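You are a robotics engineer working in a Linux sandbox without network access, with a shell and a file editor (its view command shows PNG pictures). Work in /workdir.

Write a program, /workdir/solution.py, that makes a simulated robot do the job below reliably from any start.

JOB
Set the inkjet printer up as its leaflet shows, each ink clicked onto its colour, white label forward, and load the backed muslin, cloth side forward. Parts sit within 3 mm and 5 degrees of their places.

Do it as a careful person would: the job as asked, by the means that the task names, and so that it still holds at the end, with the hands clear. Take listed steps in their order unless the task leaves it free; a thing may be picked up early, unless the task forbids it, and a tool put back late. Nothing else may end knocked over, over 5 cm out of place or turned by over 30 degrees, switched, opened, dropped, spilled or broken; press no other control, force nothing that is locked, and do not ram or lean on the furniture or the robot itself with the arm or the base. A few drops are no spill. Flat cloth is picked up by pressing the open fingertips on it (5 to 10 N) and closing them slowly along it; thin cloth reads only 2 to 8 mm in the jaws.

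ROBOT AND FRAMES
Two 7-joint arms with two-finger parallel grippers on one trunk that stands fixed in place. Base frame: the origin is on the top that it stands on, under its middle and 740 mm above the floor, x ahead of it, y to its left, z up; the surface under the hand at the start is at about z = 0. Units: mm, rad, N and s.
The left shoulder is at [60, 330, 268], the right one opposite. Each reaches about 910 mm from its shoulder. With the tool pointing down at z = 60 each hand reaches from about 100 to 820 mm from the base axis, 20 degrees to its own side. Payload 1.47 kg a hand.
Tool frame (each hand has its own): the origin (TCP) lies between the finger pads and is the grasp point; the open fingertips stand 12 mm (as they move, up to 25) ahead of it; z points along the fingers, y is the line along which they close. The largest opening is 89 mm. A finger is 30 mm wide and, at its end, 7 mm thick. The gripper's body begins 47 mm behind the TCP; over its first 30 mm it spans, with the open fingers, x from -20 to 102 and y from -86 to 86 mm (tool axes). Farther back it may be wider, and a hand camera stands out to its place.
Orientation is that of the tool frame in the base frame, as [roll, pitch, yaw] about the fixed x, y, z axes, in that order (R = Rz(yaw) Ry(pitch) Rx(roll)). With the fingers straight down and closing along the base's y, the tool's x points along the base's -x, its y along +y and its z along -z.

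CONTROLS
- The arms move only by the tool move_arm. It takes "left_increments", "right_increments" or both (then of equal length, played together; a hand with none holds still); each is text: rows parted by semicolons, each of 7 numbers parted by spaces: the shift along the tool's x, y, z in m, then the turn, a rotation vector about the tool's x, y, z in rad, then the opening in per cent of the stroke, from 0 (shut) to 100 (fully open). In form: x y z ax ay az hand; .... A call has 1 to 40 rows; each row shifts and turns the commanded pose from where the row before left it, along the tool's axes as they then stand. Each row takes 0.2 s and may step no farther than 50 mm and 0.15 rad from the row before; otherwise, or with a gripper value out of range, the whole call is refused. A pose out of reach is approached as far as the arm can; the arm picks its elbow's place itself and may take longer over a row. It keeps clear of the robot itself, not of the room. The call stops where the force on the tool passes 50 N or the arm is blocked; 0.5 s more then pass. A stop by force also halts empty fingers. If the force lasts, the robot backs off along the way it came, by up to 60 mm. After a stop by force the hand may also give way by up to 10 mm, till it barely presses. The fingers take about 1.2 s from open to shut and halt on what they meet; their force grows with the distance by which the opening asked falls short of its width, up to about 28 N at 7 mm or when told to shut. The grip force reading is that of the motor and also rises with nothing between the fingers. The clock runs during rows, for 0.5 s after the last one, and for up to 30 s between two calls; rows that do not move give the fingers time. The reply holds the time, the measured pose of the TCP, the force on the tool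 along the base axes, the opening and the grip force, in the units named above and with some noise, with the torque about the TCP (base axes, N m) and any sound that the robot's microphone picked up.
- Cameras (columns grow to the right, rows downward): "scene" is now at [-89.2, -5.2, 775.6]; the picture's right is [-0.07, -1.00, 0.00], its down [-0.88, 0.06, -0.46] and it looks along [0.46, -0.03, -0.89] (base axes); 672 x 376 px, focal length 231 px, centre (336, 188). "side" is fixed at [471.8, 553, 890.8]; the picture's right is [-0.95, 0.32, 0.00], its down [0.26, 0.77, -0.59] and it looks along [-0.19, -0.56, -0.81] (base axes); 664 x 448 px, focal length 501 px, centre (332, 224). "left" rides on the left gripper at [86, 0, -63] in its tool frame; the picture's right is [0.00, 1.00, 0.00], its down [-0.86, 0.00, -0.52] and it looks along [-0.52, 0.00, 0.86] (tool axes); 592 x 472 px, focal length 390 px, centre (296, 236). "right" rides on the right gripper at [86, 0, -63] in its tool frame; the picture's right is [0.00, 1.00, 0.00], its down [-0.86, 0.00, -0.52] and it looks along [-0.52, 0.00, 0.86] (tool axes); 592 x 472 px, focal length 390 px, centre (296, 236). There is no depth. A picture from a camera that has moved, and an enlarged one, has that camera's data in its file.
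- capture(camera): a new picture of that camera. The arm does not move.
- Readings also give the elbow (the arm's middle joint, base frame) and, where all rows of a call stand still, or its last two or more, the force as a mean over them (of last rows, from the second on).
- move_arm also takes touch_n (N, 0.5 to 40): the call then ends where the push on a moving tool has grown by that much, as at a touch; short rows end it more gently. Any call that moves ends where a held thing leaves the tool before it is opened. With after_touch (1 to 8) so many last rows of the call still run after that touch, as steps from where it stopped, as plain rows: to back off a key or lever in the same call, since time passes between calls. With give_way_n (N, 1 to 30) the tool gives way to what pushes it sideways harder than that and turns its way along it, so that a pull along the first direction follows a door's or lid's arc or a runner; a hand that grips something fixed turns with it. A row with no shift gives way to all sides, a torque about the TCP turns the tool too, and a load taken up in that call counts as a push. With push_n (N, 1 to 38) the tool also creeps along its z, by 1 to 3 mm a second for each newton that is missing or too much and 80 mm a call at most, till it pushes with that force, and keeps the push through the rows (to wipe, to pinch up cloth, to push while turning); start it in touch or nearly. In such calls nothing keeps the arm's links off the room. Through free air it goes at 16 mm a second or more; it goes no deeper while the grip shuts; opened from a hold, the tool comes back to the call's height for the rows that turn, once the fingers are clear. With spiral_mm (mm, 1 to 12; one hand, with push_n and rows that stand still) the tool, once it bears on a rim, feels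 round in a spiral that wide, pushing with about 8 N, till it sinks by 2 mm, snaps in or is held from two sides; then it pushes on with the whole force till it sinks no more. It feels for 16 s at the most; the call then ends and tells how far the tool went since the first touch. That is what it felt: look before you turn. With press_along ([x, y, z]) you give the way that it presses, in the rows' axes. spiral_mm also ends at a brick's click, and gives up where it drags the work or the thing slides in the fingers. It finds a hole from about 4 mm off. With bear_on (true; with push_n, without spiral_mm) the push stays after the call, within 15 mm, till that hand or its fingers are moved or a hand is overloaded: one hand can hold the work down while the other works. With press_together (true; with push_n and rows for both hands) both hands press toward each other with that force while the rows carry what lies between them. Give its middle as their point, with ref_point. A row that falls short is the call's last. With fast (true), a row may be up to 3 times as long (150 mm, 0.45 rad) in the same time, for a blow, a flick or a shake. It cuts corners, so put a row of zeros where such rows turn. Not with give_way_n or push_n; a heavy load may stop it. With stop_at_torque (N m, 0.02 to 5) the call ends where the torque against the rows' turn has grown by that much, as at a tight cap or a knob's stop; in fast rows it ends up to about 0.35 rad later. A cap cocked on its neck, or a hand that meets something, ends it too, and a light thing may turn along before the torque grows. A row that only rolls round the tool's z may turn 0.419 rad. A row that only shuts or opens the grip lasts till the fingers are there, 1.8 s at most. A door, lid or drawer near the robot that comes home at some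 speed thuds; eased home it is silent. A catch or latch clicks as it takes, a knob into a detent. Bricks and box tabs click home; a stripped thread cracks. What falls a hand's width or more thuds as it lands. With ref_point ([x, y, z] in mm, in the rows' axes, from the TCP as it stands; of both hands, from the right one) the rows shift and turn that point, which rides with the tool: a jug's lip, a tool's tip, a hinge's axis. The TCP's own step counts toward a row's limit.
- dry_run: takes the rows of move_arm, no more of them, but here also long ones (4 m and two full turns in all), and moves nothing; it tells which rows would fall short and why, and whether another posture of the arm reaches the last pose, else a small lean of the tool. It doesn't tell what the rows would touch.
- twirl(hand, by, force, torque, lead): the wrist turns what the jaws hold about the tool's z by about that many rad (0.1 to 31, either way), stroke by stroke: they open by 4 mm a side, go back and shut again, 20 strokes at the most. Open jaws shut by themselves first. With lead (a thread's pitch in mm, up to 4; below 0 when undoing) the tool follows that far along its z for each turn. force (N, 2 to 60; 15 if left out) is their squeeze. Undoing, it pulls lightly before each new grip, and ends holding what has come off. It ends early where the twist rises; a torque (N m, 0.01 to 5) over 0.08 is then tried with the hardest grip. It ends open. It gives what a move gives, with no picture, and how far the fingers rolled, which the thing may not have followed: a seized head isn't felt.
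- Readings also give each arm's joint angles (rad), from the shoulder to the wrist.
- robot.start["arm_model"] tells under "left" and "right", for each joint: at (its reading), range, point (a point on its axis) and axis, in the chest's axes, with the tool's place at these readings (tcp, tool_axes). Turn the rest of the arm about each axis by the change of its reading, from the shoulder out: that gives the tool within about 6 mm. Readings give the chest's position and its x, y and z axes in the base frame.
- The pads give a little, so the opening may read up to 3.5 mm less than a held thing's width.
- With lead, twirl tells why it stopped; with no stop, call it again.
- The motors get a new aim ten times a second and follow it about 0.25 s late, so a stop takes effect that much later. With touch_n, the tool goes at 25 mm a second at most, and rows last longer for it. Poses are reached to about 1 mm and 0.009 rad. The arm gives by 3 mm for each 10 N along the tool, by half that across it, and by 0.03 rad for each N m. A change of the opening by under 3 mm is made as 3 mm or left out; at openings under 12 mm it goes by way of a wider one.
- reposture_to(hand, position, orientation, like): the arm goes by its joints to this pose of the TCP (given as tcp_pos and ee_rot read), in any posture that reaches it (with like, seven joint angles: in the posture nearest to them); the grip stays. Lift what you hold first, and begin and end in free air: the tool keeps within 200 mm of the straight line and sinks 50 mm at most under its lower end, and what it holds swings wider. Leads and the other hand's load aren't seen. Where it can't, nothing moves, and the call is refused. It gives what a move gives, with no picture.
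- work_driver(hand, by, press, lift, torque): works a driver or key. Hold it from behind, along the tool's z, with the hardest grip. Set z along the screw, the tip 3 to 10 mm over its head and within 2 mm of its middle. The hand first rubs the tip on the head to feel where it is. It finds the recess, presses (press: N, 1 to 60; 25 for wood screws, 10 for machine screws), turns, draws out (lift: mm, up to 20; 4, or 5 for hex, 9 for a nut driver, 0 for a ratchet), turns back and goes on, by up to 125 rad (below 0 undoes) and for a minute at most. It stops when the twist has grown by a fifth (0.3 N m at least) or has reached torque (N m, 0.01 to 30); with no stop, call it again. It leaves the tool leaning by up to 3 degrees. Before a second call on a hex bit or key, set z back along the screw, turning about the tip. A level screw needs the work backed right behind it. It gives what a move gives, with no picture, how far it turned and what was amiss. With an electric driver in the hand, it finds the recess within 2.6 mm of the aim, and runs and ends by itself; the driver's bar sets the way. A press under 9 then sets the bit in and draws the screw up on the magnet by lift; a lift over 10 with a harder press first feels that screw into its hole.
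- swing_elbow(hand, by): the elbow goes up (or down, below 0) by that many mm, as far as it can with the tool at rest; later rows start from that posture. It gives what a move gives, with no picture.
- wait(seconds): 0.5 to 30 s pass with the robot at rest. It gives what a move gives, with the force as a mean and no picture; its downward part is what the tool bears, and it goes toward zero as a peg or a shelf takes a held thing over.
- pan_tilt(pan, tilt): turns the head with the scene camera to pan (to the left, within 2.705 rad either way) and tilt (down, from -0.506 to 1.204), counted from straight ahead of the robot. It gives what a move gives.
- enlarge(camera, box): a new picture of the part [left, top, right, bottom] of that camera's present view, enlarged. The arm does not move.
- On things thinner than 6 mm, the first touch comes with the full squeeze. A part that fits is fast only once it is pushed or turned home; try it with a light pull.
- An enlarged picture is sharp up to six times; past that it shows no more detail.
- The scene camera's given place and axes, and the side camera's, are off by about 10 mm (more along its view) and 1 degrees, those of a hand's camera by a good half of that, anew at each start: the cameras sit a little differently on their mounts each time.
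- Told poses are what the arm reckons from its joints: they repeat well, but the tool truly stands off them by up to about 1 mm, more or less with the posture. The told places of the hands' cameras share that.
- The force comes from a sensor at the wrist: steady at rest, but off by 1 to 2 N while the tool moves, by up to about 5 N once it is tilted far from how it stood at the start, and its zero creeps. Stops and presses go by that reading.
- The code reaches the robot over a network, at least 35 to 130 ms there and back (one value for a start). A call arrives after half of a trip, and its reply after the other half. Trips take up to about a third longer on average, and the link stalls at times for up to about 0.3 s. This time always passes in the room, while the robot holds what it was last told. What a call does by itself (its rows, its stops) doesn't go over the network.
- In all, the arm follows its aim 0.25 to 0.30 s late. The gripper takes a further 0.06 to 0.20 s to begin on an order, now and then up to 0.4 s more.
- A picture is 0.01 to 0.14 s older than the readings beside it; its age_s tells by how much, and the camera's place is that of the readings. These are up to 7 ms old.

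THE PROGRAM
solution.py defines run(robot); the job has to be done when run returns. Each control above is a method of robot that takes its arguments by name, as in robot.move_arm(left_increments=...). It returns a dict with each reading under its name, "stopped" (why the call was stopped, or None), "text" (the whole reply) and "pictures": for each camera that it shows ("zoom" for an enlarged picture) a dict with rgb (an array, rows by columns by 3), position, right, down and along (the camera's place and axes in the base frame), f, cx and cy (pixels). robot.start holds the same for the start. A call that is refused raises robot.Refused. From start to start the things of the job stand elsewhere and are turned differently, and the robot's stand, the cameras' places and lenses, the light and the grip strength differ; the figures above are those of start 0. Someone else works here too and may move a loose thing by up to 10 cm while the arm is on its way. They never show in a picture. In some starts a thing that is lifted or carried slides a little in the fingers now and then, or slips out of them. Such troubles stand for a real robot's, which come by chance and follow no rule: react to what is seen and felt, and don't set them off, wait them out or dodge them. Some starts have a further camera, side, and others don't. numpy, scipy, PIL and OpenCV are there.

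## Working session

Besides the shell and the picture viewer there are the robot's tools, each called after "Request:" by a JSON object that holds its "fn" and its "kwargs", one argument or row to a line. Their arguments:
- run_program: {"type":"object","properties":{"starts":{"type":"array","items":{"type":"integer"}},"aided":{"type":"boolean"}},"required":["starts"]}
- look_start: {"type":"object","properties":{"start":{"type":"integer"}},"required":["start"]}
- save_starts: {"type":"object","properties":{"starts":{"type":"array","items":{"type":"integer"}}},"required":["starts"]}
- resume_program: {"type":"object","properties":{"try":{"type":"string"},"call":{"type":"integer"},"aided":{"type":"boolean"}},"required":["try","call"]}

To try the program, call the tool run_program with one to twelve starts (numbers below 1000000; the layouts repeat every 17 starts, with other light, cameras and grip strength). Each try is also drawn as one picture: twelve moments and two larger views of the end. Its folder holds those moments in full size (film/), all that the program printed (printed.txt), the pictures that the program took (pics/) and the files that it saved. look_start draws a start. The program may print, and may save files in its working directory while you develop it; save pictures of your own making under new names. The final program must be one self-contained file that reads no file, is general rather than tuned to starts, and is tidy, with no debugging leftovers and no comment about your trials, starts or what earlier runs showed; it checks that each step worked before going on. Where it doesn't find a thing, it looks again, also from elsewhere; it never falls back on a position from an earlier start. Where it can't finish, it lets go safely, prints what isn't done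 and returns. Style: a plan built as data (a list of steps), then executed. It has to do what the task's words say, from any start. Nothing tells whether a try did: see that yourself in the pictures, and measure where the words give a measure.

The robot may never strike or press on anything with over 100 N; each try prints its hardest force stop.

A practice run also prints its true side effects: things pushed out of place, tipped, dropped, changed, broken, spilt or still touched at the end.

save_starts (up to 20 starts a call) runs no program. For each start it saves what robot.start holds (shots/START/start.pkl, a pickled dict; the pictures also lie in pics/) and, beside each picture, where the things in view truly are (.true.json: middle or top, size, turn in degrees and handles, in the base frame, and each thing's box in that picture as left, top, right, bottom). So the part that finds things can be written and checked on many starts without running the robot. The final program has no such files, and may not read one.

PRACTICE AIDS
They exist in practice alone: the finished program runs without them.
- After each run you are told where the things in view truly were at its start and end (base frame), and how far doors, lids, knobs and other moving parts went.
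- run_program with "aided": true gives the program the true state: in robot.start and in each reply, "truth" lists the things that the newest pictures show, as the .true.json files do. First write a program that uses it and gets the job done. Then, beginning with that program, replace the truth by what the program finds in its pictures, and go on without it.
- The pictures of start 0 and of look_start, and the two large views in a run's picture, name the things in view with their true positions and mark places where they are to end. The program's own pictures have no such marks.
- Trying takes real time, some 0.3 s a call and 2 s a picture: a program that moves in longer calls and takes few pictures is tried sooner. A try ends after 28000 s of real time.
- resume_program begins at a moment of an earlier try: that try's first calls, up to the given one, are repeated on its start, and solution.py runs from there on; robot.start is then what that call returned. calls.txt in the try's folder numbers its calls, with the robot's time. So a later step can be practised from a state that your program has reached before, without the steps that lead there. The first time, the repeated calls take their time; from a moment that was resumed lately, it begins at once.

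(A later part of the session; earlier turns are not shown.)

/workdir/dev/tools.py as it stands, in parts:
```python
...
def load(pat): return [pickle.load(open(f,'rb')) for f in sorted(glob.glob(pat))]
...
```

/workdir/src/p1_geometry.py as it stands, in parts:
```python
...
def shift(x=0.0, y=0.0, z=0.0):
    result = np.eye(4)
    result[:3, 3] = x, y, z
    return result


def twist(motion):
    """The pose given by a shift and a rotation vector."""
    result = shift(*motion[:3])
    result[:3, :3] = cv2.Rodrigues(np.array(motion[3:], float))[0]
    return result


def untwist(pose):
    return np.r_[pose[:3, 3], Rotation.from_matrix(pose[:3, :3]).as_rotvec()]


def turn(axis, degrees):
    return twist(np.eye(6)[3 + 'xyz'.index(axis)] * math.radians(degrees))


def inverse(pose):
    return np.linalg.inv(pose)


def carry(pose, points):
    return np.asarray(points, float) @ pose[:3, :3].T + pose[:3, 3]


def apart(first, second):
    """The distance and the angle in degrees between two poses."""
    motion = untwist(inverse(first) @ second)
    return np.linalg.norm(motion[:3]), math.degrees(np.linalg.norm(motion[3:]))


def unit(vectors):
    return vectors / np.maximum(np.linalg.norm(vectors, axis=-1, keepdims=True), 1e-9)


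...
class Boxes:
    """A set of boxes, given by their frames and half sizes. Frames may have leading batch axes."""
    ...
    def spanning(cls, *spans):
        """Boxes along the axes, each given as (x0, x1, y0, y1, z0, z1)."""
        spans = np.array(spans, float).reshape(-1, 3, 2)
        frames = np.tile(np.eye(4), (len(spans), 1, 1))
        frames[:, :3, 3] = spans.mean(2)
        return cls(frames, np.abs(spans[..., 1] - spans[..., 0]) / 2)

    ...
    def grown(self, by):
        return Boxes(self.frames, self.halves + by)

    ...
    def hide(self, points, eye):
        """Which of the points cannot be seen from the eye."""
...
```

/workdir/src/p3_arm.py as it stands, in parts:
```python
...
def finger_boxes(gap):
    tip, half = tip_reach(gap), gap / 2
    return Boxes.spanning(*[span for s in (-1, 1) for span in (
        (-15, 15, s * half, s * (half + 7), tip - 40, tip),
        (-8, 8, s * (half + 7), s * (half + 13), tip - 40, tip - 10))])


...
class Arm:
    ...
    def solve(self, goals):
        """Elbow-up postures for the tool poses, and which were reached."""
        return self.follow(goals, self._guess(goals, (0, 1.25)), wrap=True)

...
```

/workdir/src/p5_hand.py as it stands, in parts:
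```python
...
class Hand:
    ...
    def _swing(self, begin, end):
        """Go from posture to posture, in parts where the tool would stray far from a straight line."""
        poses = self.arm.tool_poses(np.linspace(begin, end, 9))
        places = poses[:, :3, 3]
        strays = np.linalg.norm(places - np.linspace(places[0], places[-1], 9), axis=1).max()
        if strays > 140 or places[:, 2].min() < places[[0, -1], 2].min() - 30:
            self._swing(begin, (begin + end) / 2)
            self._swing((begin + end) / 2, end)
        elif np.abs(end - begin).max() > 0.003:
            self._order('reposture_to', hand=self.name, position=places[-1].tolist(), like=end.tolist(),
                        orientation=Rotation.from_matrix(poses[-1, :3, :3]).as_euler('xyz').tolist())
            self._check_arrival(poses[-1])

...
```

```bash
cd /workdir; cat > src/p2_shapes.py <<'E'


# ---------------------------------------------------------------- shapes

def frame_lines(x0, x1, y0, y1, z, inset=0.0):
    """The four sides of a level rectangle, each stopping short of the corners by the inset."""
    return [((x0 + inset, y, z), (x1 - inset, y, z)) for y in (y0, y1)] + \
           [((x, y0 + inset, z), (x, y1 - inset, z)) for x in (x0, x1)]


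def box_lines(x0, x1, y0, y1, z0, z1):
    return frame_lines(x0, x1, y0, y1, z0) + frame_lines(x0, x1, y0, y1, z1) + \
        [((x, y, z0), (x, y, z1)) for x in (x0, x1) for y in (y0, y1)]


def walls(inner, outer, z0, z1):
    """The four boxes between two level rectangles, each given as (x0, x1, y0, y1)."""
    return [(outer[0], inner[0], *outer[2:], z0, z1), (inner[1], outer[1], *outer[2:], z0, z1),
            (*outer[:2], outer[2], inner[2], z0, z1), (*outer[:2], inner[3], outer[3], z0, z1)]


def centred(x, y, half_x, half_y):
    return x - half_x, x + half_x, y - half_y, y + half_y


def patch(x0, x1, y0, y1, z0, z1):
    """Sample points spread over a flat piece of surface."""
    axes = [np.linspace(a, b, 1 if a == b else 4) for a, b in ((x0, x1), (y0, y1), (z0, z1))]
    return np.array(list(itertools.product(*axes)))


@dataclass(eq=False)
class Shape:
    """What a kind of thing looks like and what room it takes, in its own axes."""
    spans: list
    lines: list
    rods: list = ()
    rests: list = (np.eye(4),)
    period: int = 180
    spacing: float = 3.0

    def __post_init__(self):
        self.solid = Boxes.spanning(*self.spans)
        self.corners = np.array([corner for span in self.spans
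                                 for corner in itertools.product(span[0:2], span[2:4], span[4:6])], float)
        self.radius = np.linalg.norm(self.corners, axis=1).max()

    def height(self, pose):
        """How far above its lowest point the thing's origin is."""
        return -(self.corners @ pose[2, :3]).min()

    def edges(self, eye):
        """Points along the edges as seen from the eye, their directions and the line that each lies on."""
        lines = list(self.lines)
        facing = unit(eye * [0, 1, 1])
        across = np.cross([1, 0, 0], facing)
        for x0, x1, radius, ends in self.rods:
            lines += [((x0, 0, 0) + s * radius * across, (x1, 0, 0) + s * radius * across) for s in (-1, 1)]
            arc = radius * np.array([math.cos(a) * facing + math.sin(a) * across for a in (-0.9, -0.3, 0.3, 0.9)])
            lines += [((x, 0, 0) + a, (x, 0, 0) + b) for x in ends for a, b in zip(arc, arc[1:])]
        begin, end = np.array(lines, float).transpose(1, 0, 2)
        counts = np.maximum(1, np.round(np.linalg.norm(end - begin, axis=1) / self.spacing)).astype(int)
        owner = np.repeat(np.arange(len(lines)), counts)
        share = np.concatenate([(np.arange(n) + 1) / (n + 1) for n in counts])[:, None]
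        return begin[owner] + share * (end - begin)[owner], unit(end - begin)[owner], owner


INKS = ('black', 'grey', 'blue', 'pink', 'yellow', 'red')
SLOTS = (-45, -27, -9, 9, 27, 45)
CAVITY, RECESS = (-109.7, 109.7, -81.8, 47.6), (-114, 114, -86, 52)
CARRIAGE, SOCKET = centred(-35, -36, 59.2, 28.3), centred(72, -36, 21.7, 26.7)

PRINTER = Shape(
    spans=walls(RECESS, (-145, 145, -97.5, 97.5), 0, 95) + walls(CAVITY, RECESS, 0, 91) + [(*CAVITY, 0, 34)]
    + walls(centred(-35, -36, 56, 25), CARRIAGE, 34, 49) + walls(centred(72, -36, 18.5, 23.5), SOCKET, 34, 54)
    + [(*centred(x, 22, 3.1, 9.1), 34, 74) for x in (-82, 82)] + [(-110, 110, -6, 0, 42, 48)],
    lines=frame_lines(-145, 145, -97.5, 97.5, 95, 18) + frame_lines(*RECESS, 95) + frame_lines(*CAVITY, 91)
    + frame_lines(*centred(0, 64, 56.4, 4.1), 95) + frame_lines(*centred(0, 84, 47.7, 4.4), 95)
    + frame_lines(*CARRIAGE, 49) + frame_lines(*SOCKET, 54), period=360, spacing=6)
TRAY = Shape(spans=[(-125, 125, -140, 140, 0, 6)] + walls((-121, 121, -136, 136), (-125, 125, -140, 140), 0, 12),
             lines=frame_lines(-125, 125, -140, 140, 12) + frame_lines(-121, 121, -136, 136, 12), spacing=10)
ROLLER = Shape(spans=[(-106, 106, -2.8, 2.8, -2.8, 2.8)] + [(x - 12, x + 12, -6.3, 6.3, -6.3, 6.3) for x in (-42, 0, 42)]
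               + [(-102, -94, -8, 8, -8, 8)], lines=[],
               rods=[(x - 12, x + 12, 9, (x - 12, x + 12)) for x in (-42, 0, 42)]
               + [(-92, -56, 4, ()), (-28, -14, 4, ()), (14, 28, 4, ()), (56, 106, 4, (106,)), (-102, -94, 11.5, (-102, -94))],
               period=360)
PAD = Shape(spans=[(-18, 18, -23, 23, -22, 22)], lines=box_lines(-18, 18, -23, 23, -22, 22))
HEAD = Shape(spans=walls((-52.5, 52.5, -21.5, 21.5), (-55.5, 55.5, -24.5, 24.5), -11, 11) + [(-55.5, 55.5, -24.5, 24.5, -11, -6)]
             + [(x + 7.5, x + 10.5, -22, 22, -11, 11) for x in SLOTS[:-1]],
             lines=box_lines(-55.5, 55.5, -24.5, 24.5, -11, 11)
             + [line for x in SLOTS for line in frame_lines(*centred(x, 0, 7.5, 21.5), 11)])
CARTRIDGE = Shape(spans=[(-7, 7, -21, 21, -20, 20)], lines=box_lines(-7, 7, -21, 21, -20, 20),
                  rests=[np.eye(4), turn('y', 90)])
COVER = Shape(spans=[(-113.5, 113.5, -68.5, 68.5, -9.5, -5.5), (-25, 25, -7, 7, -6, 9.5)],
              lines=frame_lines(-113.5, 113.5, -68.5, 68.5, -5.5) + frame_lines(-25, 25, -7, 7, 9.5), spacing=5)
SUPPORT = Shape(spans=[(-60, 60, -2, 2, -22, 52.5), (-45, 45, -2, 2, -52.5, -22)],
                lines=box_lines(-60, 60, -2, 2, -22, 52.5), spacing=4)
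SHEET = Shape(spans=[(-52.5, 52.5, -0.65, 0.65, -74, 74)], lines=box_lines(-52.5, 52.5, -0.65, 0.65, -74, 74), spacing=5)
E
cat > src/p4_vision.py <<'E'


# ---------------------------------------------------------------- pictures

ON_FLOOR = (8, 8, 0.4, 0.003, 0.003, 0.15)


def camera_frame(data):
    result = shift(*data['position'])
    result[:3, :3] = Rotation.from_matrix(np.array([data['right'], data['down'], data['along']]).T).as_matrix()
    return result


def sample(image, where):
    where = np.asarray(where, np.float32)
    return cv2.remap(image, where[..., 0], where[..., 1], cv2.INTER_LINEAR, borderMode=cv2.BORDER_REPLICATE)


@dataclass
class Camera:
    """Where a camera is said to sit on its tool, and how far it truly sits from there."""
    seat: np.ndarray
    offset: np.ndarray = field(default_factory=lambda: np.eye(4))


class Picture:
    def __init__(self, data, camera, screens):
        self.camera, self.screens, self.told = camera, screens, camera_frame(data)
        self.focal, self.middle = data['f'], np.array([data['cx'], data['cy']]) - 0.5
        self.rgb = cv2.GaussianBlur(np.asarray(data['rgb'], np.float32), (0, 0), 0.7)
        self.size = np.array(self.rgb.shape[1::-1])

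    @property
    def frame(self):
        return self.told @ self.camera.offset

    @property
    def eye(self):
        return self.frame[:3, 3]

    def project(self, points):
        local = carry(inverse(self.frame), points)
        return self.focal * local[..., :2] / np.maximum(local[..., 2:], 1) + self.middle

    def sees(self, points, solids=NOTHING):
        pixels = self.project(points)
        seen = ((pixels > 4) & (pixels < self.size - 5)).all(1)
        seen[seen] = ~(solids + self.screens).hide(points[seen], self.eye)
        return seen

    def colour(self, points, solids):
        """The median colour of a patch, or None where most of it is out of sight."""
        seen = self.sees(points, solids)
        if seen.mean() < 0.45:
            return None
        return np.median(sample(self.rgb, self.project(points[seen])[None])[0], 0)

    def plan_view(self, grid, height, solids=NOTHING):
        """The picture as a map of a level plane, and where that map is valid."""
        points = np.dstack([grid, np.full(grid.shape[:2], height)])
        coarse = points[::6, ::6]
        valid = self.sees(coarse.reshape(-1, 3), solids).reshape(coarse.shape[:2]).astype(np.uint8)
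        valid = cv2.erode(valid.repeat(6, 0).repeat(6, 1), np.ones((5, 5), np.uint8))
        return sample(self.rgb, self.project(points)), valid[:len(grid), :grid.shape[1]].astype(np.float32)

    def find_edges(self, points, directions, reach):
        """Search across model edges for picture edges: where they are, their normals and their contrast."""
        pixels = self.project(points)
        along = unit(self.project(points + directions) - pixels)
        normals = along[:, ::-1] * [1, -1]
        steps = np.arange(-reach - 1.5, reach + 1.51, 0.5)
        lines = pixels[:, None] + normals[:, None] * steps[:, None]
        profile = sum(sample(self.rgb, lines + k * along[:, None]) for k in (-2, -1, 0, 1, 2)) / 5
        slope = np.linalg.norm(profile[:, 2:] - profile[:, :-2], axis=2)
        before, here, after = slope[:, :-2], slope[:, 1:-1], slope[:, 2:]
        contrast = here / (1.5 + 0.02 * profile[:, 2:-2].mean(2))
        merit = np.where((here > before) & (here >= after), np.sqrt(np.minimum(contrast, 9)), 0)
        merit *= np.exp(-(steps[2:-2] / (0.9 * reach)) ** 2)
        best = np.arange(len(points)), merit.argmax(1)
        before, here, after = before[best], here[best], after[best]
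        offset = steps[2:-2][best[1]] + np.clip((before - after) / np.minimum(before - 2 * here + after, -1e-6), -1, 1) / 4
        return pixels + normals * offset[:, None], normals, contrast[best] * (merit[best] > 0)


def visible_edges(shape, pose, picture, solids):
    points, directions, owner = shape.edges(carry(inverse(pose), picture.eye))
    seen = picture.sees(carry(pose, points), solids + shape.solid.at(pose))
    seen &= np.abs(dot(unit(carry(inverse(pose), picture.eye) - points), directions)) < 0.95
    return points[seen], directions[seen], owner[seen]


def match_edges(shape, pose, picture, solids, reach):
    points, directions, owner = visible_edges(shape, pose, picture, solids)
    if len(points) < 6:
        return None
    scale = picture.focal / np.linalg.norm(picture.eye - pose[:3, 3])
    return (points, owner, *picture.find_edges(carry(pose, points), directions @ pose[:3, :3].T, max(reach * scale, 1.5)))


def fit(shape, pose, pictures, solids, spread=ON_FLOOR, axes=None, reaches=(5, 3, 1.5, 1), camera=None):
    """Move a shape, by about the spread along and about the axes, until its edges lie on the pictures' edges.

    With a camera given, the way that it sits on its tool is found along with the pose.
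    """
    pivot = shift(*pose[:3, 3])
    if axes is not None:
        pivot[:3, :3] = axes[:3, :3]
    local = inverse(pivot) @ pose
    spreads = np.r_[spread, (15, 15, 15, 0.02, 0.02, 0.02) if camera else np.full(6, 1e-9)]
    state = np.r_[np.zeros(6), untwist(camera.offset) if camera else np.zeros(6)]
    for reach in reaches:
        matches = [(picture, match_edges(shape, pose, picture, solids, reach)) for picture in pictures]
        matches = [(picture, *match) for picture, match in matches if match]
        for _ in range(3 if matches else 0):
            normal, pull = np.diag(spreads ** -2.0), state * spreads ** -2.0
            for picture, points, _, found, normals, contrast in matches:
                world, frame = carry(pose, points), picture.frame
                ahead = carry(inverse(frame), world)
                miss = dot(picture.project(world) - found, normals)
                slope = np.c_[normals, -dot(normals, ahead[:, :2]) / ahead[:, 2]] * picture.focal / ahead[:, 2:]
                push = slope @ frame[:3, :3].T
                rows = np.c_[push @ pivot[:3, :3], np.cross(world - pose[:3, 3], push) @ pivot[:3, :3],
                             -slope, -np.cross(ahead, slope)]
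                tolerance = np.maximum(0.25 * reach * picture.focal / ahead[:, 2], 0.5)
                weight = 0.5 * (contrast > 0.8) * np.minimum(contrast / 3, 1) / (1 + (miss / tolerance) ** 2)
                normal += rows.T @ (rows * weight[:, None])
                pull += rows.T @ (miss * weight)
            state -= np.linalg.solve(normal * np.outer(spreads, spreads), pull * spreads) * spreads
            pose = pivot @ twist(state[:6]) @ local
            if camera:
                camera.offset = twist(state[6:])
    return pose


def agreement(shape, pose, pictures, solids, slack=0.6):
    """The share of the shape's visible edges that the pictures show within the slack, from 0 to 1."""
    votes = [np.zeros(12)]
    for picture in pictures:
        match = match_edges(shape, pose, picture, solids, 2 * slack)
        if match:
            points, _, found, normals, contrast = match
            allowed = max(slack * picture.focal / np.linalg.norm(picture.eye - pose[:3, 3]), 0.9)
            miss = dot(picture.project(carry(pose, points)) - found, normals)
            votes.append(np.clip(contrast - 0.6, 0, 1) / (1 + (miss / allowed) ** 4))
    return np.concatenate(votes).mean()


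class EdgeMap:
    """The edges that the pictures agree on at each height over an area, for finding outlines in it."""
    BINS = 12

    def __init__(self, pictures, area, cell, solids=NOTHING):
        self.pictures, self.cell, self.solids, self.layers = pictures, cell, solids, {}
        self.grid = np.dstack(np.meshgrid(np.arange(*area[:2], cell), np.arange(*area[2:], cell)))

    def layer(self, height):
        if height not in self.layers:
            total, views = np.zeros((self.BINS,) + self.grid.shape[:2], np.float32), 0.15
            for picture in self.pictures:
                image, valid = picture.plan_view(self.grid, height, self.solids)
                if valid.any():
                    image = cv2.GaussianBlur(np.log(image + 30), (0, 0), 0.7)
                    gx, gy = cv2.Sobel(image, -1, 1, 0, scale=1 / 8), cv2.Sobel(image, -1, 0, 1, scale=1 / 8)
                    xx, yy, xy = (cv2.GaussianBlur(dot(a, b), (0, 0), 0.8) for a, b in ((gx, gx), (gy, gy), (gx, gy)))
                    power = xx + yy + np.float32(0.035 ** 2)
                    for k in range(self.BINS):
                        angle = 2 * math.pi * k / self.BINS
                        total[k] += valid * np.maximum(((yy - xx) * math.cos(angle) - 2 * xy * math.sin(angle)) / power, 0) ** 2
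                    views = views + valid
            self.layers[height] = total / views
        return self.layers[height]

    def search(self, shape, rest, height, count):
        """The poses at which the shape's outline from above, with its origin at that height, matches best."""
        above = carry(inverse(rest), [0, 0, 1e5])
        points, directions, owner = shape.edges(above)
        shown = ~shape.solid.hide(points, above)
        points, directions = carry(rest, points), carry(rest, directions)
        shown &= (np.abs(directions[:, 2]) < 0.5) & (points[:, 2] > max(points[:, 2].max() - 16, points[:, 2].min() + 3))
        shown &= np.arange(len(points)) % max(1, shown.sum() // 45) == 0
        points, directions, owner = points[shown], directions[shown], owner[shown]
        reach = np.linalg.norm(points[:, :2], axis=1).max()
        pad, (rows, columns) = int(reach / self.cell) + 2, self.grid.shape[:2]
        levels = [int(6 * round((height + z) / 6)) for z in points[:, 2]]
        maps = {z: np.pad(self.layer(z), ((0, 0), (pad, pad), (pad, pad))) for z in set(levels)}
        best, best_yaw = np.zeros((2, rows, columns), np.float32)
        for yaw in np.arange(0, shape.period, math.degrees(2 * self.cell / reach)):
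            cells = np.round(carry(turn('z', yaw), points)[:, :2] / self.cell).astype(int) + pad
            bins = np.round((np.degrees(np.arctan2(directions[:, 1], directions[:, 0])) + yaw) * self.BINS / 180)
            score = np.zeros_like(best)
            for line in np.unique(owner):
                members = np.flatnonzero(owner == line)
                score += np.sqrt(len(members) * sum(
                    maps[levels[k]][int(bins[k]) % self.BINS, cells[k, 1]:, cells[k, 0]:][:rows, :columns] for k in members))
            best_yaw[score > best] = yaw
            best = np.maximum(best, score)
        peaks = np.argwhere((best == cv2.dilate(best, np.ones((7, 7), np.uint8))) & (best > 0.3 * len(points)))
        peaks = peaks[np.argsort(-best[tuple(peaks.T)])[:count]]
        return [shift(*self.grid[r, c], height) @ turn('z', best_yaw[r, c]) @ rest for r, c in peaks]
E
cat > dev/lib.py <<'E'
import pickle,glob,time,sys,os
for f in sorted(glob.glob('/workdir/src/p*.py')): exec(compile(open(f).read(),f,'exec'))
np.set_printoptions(suppress=True,precision=2,linewidth=200)
def rpose(r,h):
    P=shift(*r[h+'_tcp_pos']); P[:3,:3]=Rotation.from_euler('xyz',r[h+'_ee_rot']).as_matrix(); return P
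def dataset(k):
    D=pickle.load(open(sorted(glob.glob(f'/workdir/runs/*_start{k}/data.pkl'))[-1],'rb')); s=D['start']
    cams={h:Camera(inverse(rpose(s,h))@camera_frame(s['pictures'][h])) for h in HANDS}; arms={h:Arm(s,h) for h in HANDS}; out=[]
    for d in D['pics']:
        h=d['hand']; r=d['reading']; g=r[h+'_finger_gap']
        p=Picture(d,cams[h],finger_boxes(g).grown(1.5).at(rpose(r,h))+arms['left'].column+arms['right'].column); p.tag=d['tag']; p.hand=h; p.raw=d['rgb']; out.append(p)
    return out,cams,D['truth']
def tpose(t): return shift(*t['centre'])@turn('z',t['yaw'])
def yaw(P): return math.degrees(math.atan2(P[1,0],P[0,0]))
def overlay(p,items,solids=NOTHING,crop=None,scale=1.0,gamma=.7):
    im=(255*(np.asarray(p.raw if hasattr(p,'raw') else p.rgb)[...,::-1]/255.)**gamma).astype(np.uint8); o=np.zeros(2)
    if crop is not None:
        c,w=crop; c=p.project(np.array([c],float))[0]; w=w*p.focal/np.linalg.norm(p.eye-crop[0]); scale=scale/(2*w); o=c-w
        im=cv2.warpAffine(im,np.array([[scale,0,-o[0]*scale],[0,scale,-o[1]*scale]]),(int(round(2*w*scale)),)*2,flags=cv2.INTER_CUBIC)
    else: im=cv2.warpAffine(im,np.array([[scale,0,0],[0,scale,0.]]),tuple((p.size*scale).astype(int)),flags=cv2.INTER_CUBIC)
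    for sh,P in items:
        pts=visible_edges(sh,P,p,solids)[0]
        for u in (p.project(carry(P,pts))-o)*scale: cv2.circle(im,tuple(int(round(v*16)) for v in u),14,(0,255,0),-1,cv2.LINE_AA,4)
    return im
def show(ims,cols,name='/workdir/view/m.png'):
    h=max(i.shape[0] for i in ims);w=max(i.shape[1] for i in ims); M=np.zeros((h*((len(ims)+cols-1)//cols),w*cols,3),np.uint8)
    for k,i in enumerate(ims): M[k//cols*h:,k%cols*w:][:i.shape[0],:i.shape[1]]=i
    cv2.imwrite(name,M)
SETS=[17,18,19,20,21,22,23,24,25,26]
E
cat > dev/t_pr.py <<'E'
exec(open('/workdir/dev/lib.py').read())
res={}
for k in SETS:
    P,cams,T=dataset(k); t=T['inkjet printer']
    for h in HANDS:
        t0=time.time(); S=[p for p in P if p.tag=='survey' and p.hand==h]; C=[]
        for p in S:
            for c in EdgeMap([p],(100,480,-330,330),4.0).search(PRINTER,np.eye(4),0,1):
                for c in(c,c@turn('z',180)):
                    c=fit(PRINTER,c,[p],NOTHING,(15,15,15,.02,.02,.1),reaches=(8,5,3,2)); C.append((agreement(PRINTER,c,[p],NOTHING,1)*(len(visible_edges(PRINTER,c,p,NOTHING)[0])/400)**.5,c))
        C.sort(key=lambda c:-c[0]); F=C[0][1].copy(); F=shift(*F[:2,3])@turn('z',yaw(F))
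        V=[p for p in P if p.tag=='printer' and p.hand==h]; t1=time.time()
        F=fit(PRINTER,F,V,NOTHING,(30,30,1e-3,1e-4,1e-4,.1),reaches=(14,10,7,5,3,2,1.2,.8,.8),camera=cams[h])
        print(k,h,np.array([c[0] for c in C[:4]]),'err',F[:2,3]-t['centre'][:2],round((yaw(F)-t['yaw']+180)%360-180,2),'cam',untwist(cams[h].offset)*[1,1,1,1e3,1e3,1e3],np.array([agreement(PRINTER,F,[p],NOTHING) for p in V]),round(t1-t0,1),round(time.time()-t1,1))
        res[k,h]=F,cams[h].offset
pickle.dump(res,open('/workdir/dev/cal.pkl','wb'))
E
python3 dev/t_pr.py
```

```text
17 right [0.94 0.34 0.29 0.28] err [0.54 1.71] -0.91 cam [-2.39 -2.43  9.22  8.42 -4.03 14.75] [0.79 0.78 0.89 0.83] 0.4 0.2
17 left [0.57 0.56 0.36 0.34] err [1.57 1.17] 179.93 cam [  0.46   1.1    0.1    0.11 -14.16   6.74] [0.47 0.46 0.5  0.45] 0.3 0.2
18 right [1.03 0.6  0.44 0.42] err [-1.14 -0.53] -0.68 cam [ 0.57  2.33 -1.22  4.82 -6.47  7.01] [0.91 0.92 0.92 0.88] 0.5 0.2
18 left [0.98 0.95 0.61 0.6 ] err [ 0.98 -2.8 ] -0.37 cam [ 1.78  1.02  4.43 -1.58  1.31 16.2 ] [0.5  0.88 0.68 0.3 ] 0.3 0.2
19 right [0.94 0.55 0.34 0.29] err [ 9.01 -7.61] 1.43 cam [  1.35  -4.51   0.99 -13.56  -2.43  -3.  ] [0.45 0.76 0.59 0.19] 0.4 0.2
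19 left [1.02 0.41 0.35 0.29] err [ 0.11 -1.15] 0.73 cam [ 1.89 -5.32  8.35  2.3  -4.85 -6.38] [0.92 0.89 0.84 0.89] 0.3 0.2
20 right [0.92 0.43 0.35 0.3 ] err [ 0.34 -0.37] 0.3 cam [ 4.56  0.47 -5.98 -1.01 -2.92 -1.67] [0.79 0.85 0.87 0.8 ] 0.4 0.2
20 left [0.94 0.92 0.58 0.56] err [-0.24  1.06] -0.89 cam [ 5.45 -0.16 -5.03 -6.83  2.55  4.65] [0.85 0.94 0.86 0.82] 0.3 0.2
21 right [1.06 0.63 0.36 0.32] err [0.7  0.36] 0.19 cam [  1.06  -3.87   1.11   4.74 -12.2   -5.49] [0.93 0.93 0.94 0.89] 0.4 0.2
21 left [1.08 0.47 0.32 0.31] err [-3.5  -4.46] 1.7 cam [  0.83  -0.68   0.52   4.53 -10.12 -32.02] [0.63 0.92 0.35 0.27] 0.4 0.2
22 right [1.12 0.55 0.34 0.3 ] err [ 3.58 -3.29] 4.26 cam [  0.66   0.32  -5.69  -2.04  -3.27 -68.85] [0.61 0.97 0.41 0.29] 0.5 0.2
22 left [0.84 0.61 0.44 0.43] err [8.52 5.92] -1.87 cam [-2.78  3.29 -8.01 13.39 10.71 29.02] [0.42 0.79 0.59 0.16] 0.3 0.2
23 right [0.83 0.43 0.28 0.23] err [ 0.62 -0.45] -0.74 cam [  2.33  -3.36   6.35   1.92 -11.64  17.29] [0.9  0.9  0.87 0.87] 0.4 0.2
23 left [0.26 0.26 0.25 0.2 ] err [ 3.08 32.52] 177.16 cam [-1.34 11.76  4.42 38.14  3.94 -1.79] [0.18 0.18 0.22 0.21] 0.3 0.2
24 right [1.01 0.59 0.38 0.27] err [ 2.55 -3.77] -2.1 cam [  7.91  10.16   3.48  24.28 -30.75  36.11] [0.61 0.76 0.38 0.31] 0.5 0.2
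24 left [0.95 0.76 0.52 0.49] err [ 0.57 -1.13] -0.72 cam [-1.67  3.33 -8.57  4.8  -5.99 -2.73] [0.86 0.74 0.75 0.8 ] 0.4 0.2
25 right [1.06 0.63 0.43 0.42] err [-0.6   0.89] 1.06 cam [ -4.24   0.89  -3.19  -5.7   -0.03 -13.41] [0.94 0.93 0.91 0.92] 0.5 0.2
25 left [1.04 0.78 0.58 0.44] err [-5.83  5.98] 0.5 cam [-9.06 11.49 -2.49 33.08 21.48  3.72] [0.32 0.52 0.21 0.3 ] 0.3 0.2
26 right [0.85 0.43 0.38 0.32] err [-1.05 -1.54] 3.69 cam [ -7.54  -0.91  -9.33   9.17  24.82 -55.54] [0.35 0.84 0.65 0.27] 0.4 0.2
26 left [0.52 0.46 0.34 0.32] err [  6.85 -32.04] 179.37 cam [-4.21 -1.12 -1.79 -8.19  4.39 13.92] [0.44 0.23 0.54 0.44] 0.3 0.2
```

```bash
cd /workdir; python3 - <<'E'
p='src/p4_vision.py'; s=open(p).read()
s=s.replace('''reaches=(5, 3, 1.5, 1), camera=None):''','''reaches=(5, 3, 1.5, 1), camera=None, glimpses=None):''')
s=s.replace('''    With a camera given, the way that it sits on its tool is found along with the pose.
''','''    With a camera given, the way that it sits on its tool is found along with the pose. The edges are
    then matched where each picture by itself showed the thing: at its glimpse, a pose in camera axes.
''')
s=s.replace('''        matches = [(picture, match_edges(shape, pose, picture, solids, reach)) for picture in pictures]
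        matches = [(picture, *match) for picture, match in matches if match]
''','''        matches = [match_edges(shape, picture.frame @ glimpses[k], picture, solids, 1) if glimpses else
                   match_edges(shape, pose, picture, solids, reach) for k, picture in enumerate(pictures)]
        matches = [(picture, *match) for picture, match in zip(pictures, matches) if match]
''')
s+='''

def glimpse_printer(picture, area):
    """Where one picture shows the printer, without trusting the camera's place: how well, and the pose."""
    edges, found = EdgeMap([picture], area, 4.0), [(0.0, None)]
    for height, flip in itertools.product((-12, 0, 12), (0, 180)):
        for guess in edges.search(PRINTER, np.eye(4), height, 1):
            pose = fit(PRINTER, guess @ turn('z', flip), [picture], NOTHING, (15, 15, 15, 0.03, 0.03, 0.1),
                       reaches=(7, 4, 2.5, 1.5, 1))
            shown = len(visible_edges(PRINTER, pose, picture, NOTHING)[0])
            found.append((agreement(PRINTER, pose, [picture], NOTHING) * min(1, shown / 330), pose))
    return max(found, key=lambda pair: pair[0])


def upright(pose, height):
    return shift(*pose[:2, 3], height) @ turn('z', math.degrees(math.atan2(pose[1, 0], pose[0, 0])))


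def calibrate(pictures, area):
    """Find how a camera sits on its tool from its pictures of the printer; give the printer's pose."""
    sightings = [(picture, *glimpse_printer(picture, area)) for picture in pictures]
    sightings = sorted((s for s in sightings if s[1] > 0.6), key=lambda s: -s[1])
    sightings = [s for s in sightings if apart(s[2], sightings[0][2])[1] < 10]
    if len(sightings) < 3:
        return None
    return fit(PRINTER, upright(sightings[0][2], 0), [s[0] for s in sightings], NOTHING, (30, 30, 1e-3, 1e-4, 1e-4, 0.1),
               reaches=(100, 20, 8, 4), camera=pictures[0].camera, glimpses=[inverse(s[0].frame) @ s[2] for s in sightings])
'''
open(p,'w').write(s)
E
cat > dev/t_pr.py <<'E'
exec(open('/workdir/dev/lib.py').read())
res={}
for k in SETS:
    P,cams,T=dataset(k); t=T['inkjet printer']
    for h in HANDS:
        t0=time.time(); V=[p for p in P if p.tag in('printer','survey') and p.hand==h]; area=(50,550,-380,380)
        g=np.array([glimpse_printer(p,area)[0] for p in V]); t0=time.time()
        F=calibrate(V,area)
        if F is None: print(k,h,g);continue
        print(k,h,g,'err',F[:2,3]-t['centre'][:2],round((yaw(F)-t['yaw']+180)%360-180,2),'cam',untwist(cams[h].offset)*[1,1,1,1e3,1e3,1e3],np.array([agreement(PRINTER,F,[p],NOTHING) for p in V[-4:]]),round(time.time()-t0,1))
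        res[k,h]=F,cams[h].offset
pickle.dump(res,open('/workdir/dev/cal.pkl','wb'))
E
python3 dev/t_pr.py
```

```text
17 right [0.26 0.81 0.25 0.   0.81 0.8  0.9  0.86] err [0.52 1.69] 0.17 cam [-4.33 -2.65  9.18  7.53  1.96 -3.31] [0.8  0.78 0.89 0.83] 5.3
17 left [0.29 0.25 0.89 0.89 0.88 0.92 0.82] err [1.56 1.25] 0.27 cam [-2.28 -0.18  0.06 -3.66 -6.18  2.98] [0.89 0.86 0.89 0.8 ] 4.7
18 right [0.39 0.9  0.35 0.34 0.91 0.93 0.94 0.93] err [-1.13 -0.6 ] -0.04 cam [-0.21  2.43 -1.31  5.05 -3.95 -3.69] [0.91 0.92 0.92 0.88] 5.3
18 left [0.35 0.87 0.77 0.75 0.9  0.7  0.95] err [-1.66 -0.32] -0.03 cam [ 1.93  6.26  5.17  3.23  0.8  10.29] [0.84 0.88 0.89 0.93] 4.8
19 right [0.25 0.82 0.29 0.26 0.85 0.86 0.87 0.89] err [ 1.04 -0.3 ] 0.41 cam [-7.15 -1.8   1.24 -8.4  -6.96 14.22] [0.84 0.84 0.86 0.82] 5.2
19 left [0.34 0.27 0.88 0.94 0.92 0.85 0.92] err [ 0.11 -1.14] 0.69 cam [ 2.   -5.64  8.36  1.27 -5.27 -5.79] [0.92 0.9  0.84 0.9 ] 4.7
20 right [0.38 0.79 0.37 0.35 0.84 0.86 0.88 0.58] err [ 0.42 -0.46] 0.27 cam [ 5.95  0.03 -6.12 -2.16 -6.61 -2.09] [0.81 0.86 0.85 0.77] 5.6
20 left [0.37 0.82 0.86 0.91 0.95 0.9  0.93] err [-0.24  0.97] 0.1 cam [  4.24  -0.27  -5.01  -6.72   6.31 -12.11] [0.85 0.94 0.85 0.84] 4.9
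21 right [0.22 0.93 0.26 0.2  0.95 0.94 0.94 0.91] err [0.7  0.39] 0.03 cam [  1.07  -4.42   1.13   3.07 -12.2   -2.88] [0.94 0.93 0.93 0.87] 5.7
21 left [0.3  0.24 0.93 0.66 0.93 0.95 0.93] err [1.35 0.19] -0.14 cam [ -3.21  -0.63   0.53   1.3  -16.82  -0.8 ] [0.9  0.93 0.94 0.92] 5.0
22 right [0.27 0.32 0.3  0.35 0.96 0.94 0.97 0.97 0.66] err [-0.49  2.16] -0.42 cam [  0.04  -4.35  -6.01  -6.93 -18.88  11.92] [0.92 0.97 0.96 0.79] 6.0
22 left [0.19 0.25 0.91 0.92 0.56 0.91 0.82] err [1.34 1.12] -0.42 cam [ 5.03  0.99 -7.64  2.72 11.81  3.03] [0.89 0.86 0.9  0.8 ] 5.1
23 right [0.8  0.26 0.   0.   0.94 0.92 0.89 0.61] err [ 0.77 -0.39] 0.41 cam [ 0.42 -5.33  6.21 -3.5  -5.95 -1.56] [0.94 0.89 0.79 0.73] 5.1
23 left [0.17 0.24 0.4  0.88 0.9  0.52 0.86] err [ 1.56 -0.06] 1.09 cam [ 1.46 -2.41  1.24  7.55  0.51 -9.37] [0.87 0.89 0.84 0.85] 5.2
24 right [0.35 0.87 0.28 0.41 0.88 0.86 0.91 0.89] err [ 0.48 -0.69] -0.36 cam [-2.75  3.45  2.25  8.65 -9.8   8.73] [0.87 0.85 0.9  0.85] 5.6
24 left [0.26 0.84 0.68 0.87 0.76 0.63 0.8 ] err [ 0.52 -1.14] -0.42 cam [-2.35  2.92 -8.65  3.62 -4.04 -7.38] [0.86 0.74 0.76 0.79] 5.1
25 right [0.42 0.91 0.4  0.3  0.94 0.94 0.72 0.93] err [-0.61  0.99] 0.31 cam [-1.08  0.21 -3.09 -7.6  -9.72 -1.63] [0.92 0.93 0.85 0.91] 6.1
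25 left [0.23 0.86 0.9  0.71 0.94 0.91 0.92] err [1.26 2.91] 0.07 cam [-5.64 -4.06 -9.7   3.8   3.92  4.71] [0.73 0.92 0.86 0.86] 5.2
26 right [0.31 0.36 0.3  0.86 0.66 0.89 0.91 0.51] err [-0.21  0.28] 0.46 cam [ -1.8   -0.86 -11.01  15.88   8.71  -1.65] [0.71 0.88 0.91 0.62] 5.8
26 left [0.31 0.78 0.45 0.56 0.88 0.95 0.83] err [ 0.7  -0.35] 0.31 cam [-2.85  2.08 -1.03 -2.48  3.36 -3.52] [0.81 0.88 0.94 0.82] 5.0
```

```bash
cd /workdir; cat > dev/t_pr2.py <<'E'
exec(open('/workdir/dev/lib.py').read())
res=pickle.load(open('/workdir/dev/cal.pkl','rb'))
for k in SETS[:2]+SETS[-2:]:
    P,cams,T=dataset(k)
    for h in HANDS:
        F,cams[h].offset=res[k,h]; V=[p for p in P if p.tag=='printer' and p.hand==h]; s=''
        for p in V:
            G=fit(PRINTER,F,[p],NOTHING,(3,3,3,.003,.003,.02),reaches=(2.5,1.5,1,1)); s+=str((untwist(inverse(F)@G)*[1,1,1,1e3,1e3,1e3])[[0,1,2,5]].round(1))
        print(k,h,s)
D=pickle.load(open('/workdir/runs/011_start25/data.pkl','rb')); s=D['start']
for d in D['pics'][7:15]:
    h=d['hand']; seat=inverse(rpose(s,h))@camera_frame(s['pictures'][h]); print(h,d.get('age_s'),untwist(inverse(rpose(d['reading'],h)@seat)@camera_frame(d))*[1,1,1,1e3,1e3,1e3])
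E
python3 dev/t_pr2.py
```

```text
17 right [ 0.   0.2 -0.  -0.3][ 0.2 -0.2 -0.2  0.2][0.1 0.2 0.1 0.1][-0.2 -0.2  0.3 -0.5]
17 left [-0.  -0.1  0.2  0.5][-0.2  0.1  0.2 -0.4][ 0.2 -0.3 -0.   0.4][-0.   0.1 -0.2  0.1]
18 right [-0.2  0.   0.1  0.1][0.  0.  0.3 0. ][-0.2  0.3 -0.2 -0.1][ 0.3 -0.1 -0.1 -0.2]
18 left [-0.5  0.1 -0.2  0.6][-0.2 -0.1 -0.1 -0.1][-0.3  0.1  0.1  0.2][-0.2 -0.   0.1 -0.6]
25 right [-0.4  0.1 -0.   0.1][ 0.1 -0.   0.1  0.3][ 0.6 -0.1  0.1 -0.6][ 0.1 -0.1 -0.  -2.8]
25 left [ 0.9 -0.1  0.1  0.4][ 0.3 -0.   0.2 -1.4][-0.1 -0.3  0.2 -0.6][0.  0.4 0.2 2.9]
26 right [ 0.8 -0.2  0.3 -0.4][0.1 0.  0.4 0.2][-0.1  0.   0.3  0.2][-0.5 -0.6 -0.2  0.2]
26 left [ 0.4 -0.3 -0.4  0.2][-0.  -0.   0.2 -0.1][-0.1 -0.1  0.  -0.2][ 0.  -0.  -0.1 -0.6]
left 0.105 [-0.44  1.03  0.57  1.09  0.28 -1.61]
left 0.088 [-1.92  1.4   0.32  0.18 -2.29  0.63]
left 0.103 [-2.15 -0.84 -0.4   0.64 -1.8   0.03]
left 0.107 [-0.83 -1.54 -1.22 -0.58  2.24 -0.33]
left 0.092 [-2.25  0.6   0.53 -0.53 -2.5  -0.29]
left 0.103 [-0.71 -1.   -1.2   2.03 -1.53  1.74]
left 0.106 [-1.2  -1.23 -1.    2.04 -0.93  0.03]
left 0.103 [-1.64  0.96  0.97  0.57 -2.46 -0.07]
```

```bash
cd /workdir; cat > dev/t_sh.py <<'E'
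exec(open('/workdir/dev/lib.py').read())
res=pickle.load(open('/workdir/dev/cal.pkl','rb'))
k=int(sys.argv[1]); P,cams,T=dataset(k)
for h in HANDS: cams[h].offset=res[k,h][1]
ims=[]
for name,sh,w in(('printer cover',COVER,135),('sheet support',SUPPORT,85),('backed muslin sheet',SHEET,100)):
    V=[p for p in P if p.tag==name]; F=tpose(T[name])
    for p in V[:3]: ims.append(overlay(p,[(sh,F)],crop=(F[:3,3],w),scale=520))
show(ims,3)
E
python3 dev/t_sh.py 21
```

```text
(no output)
```

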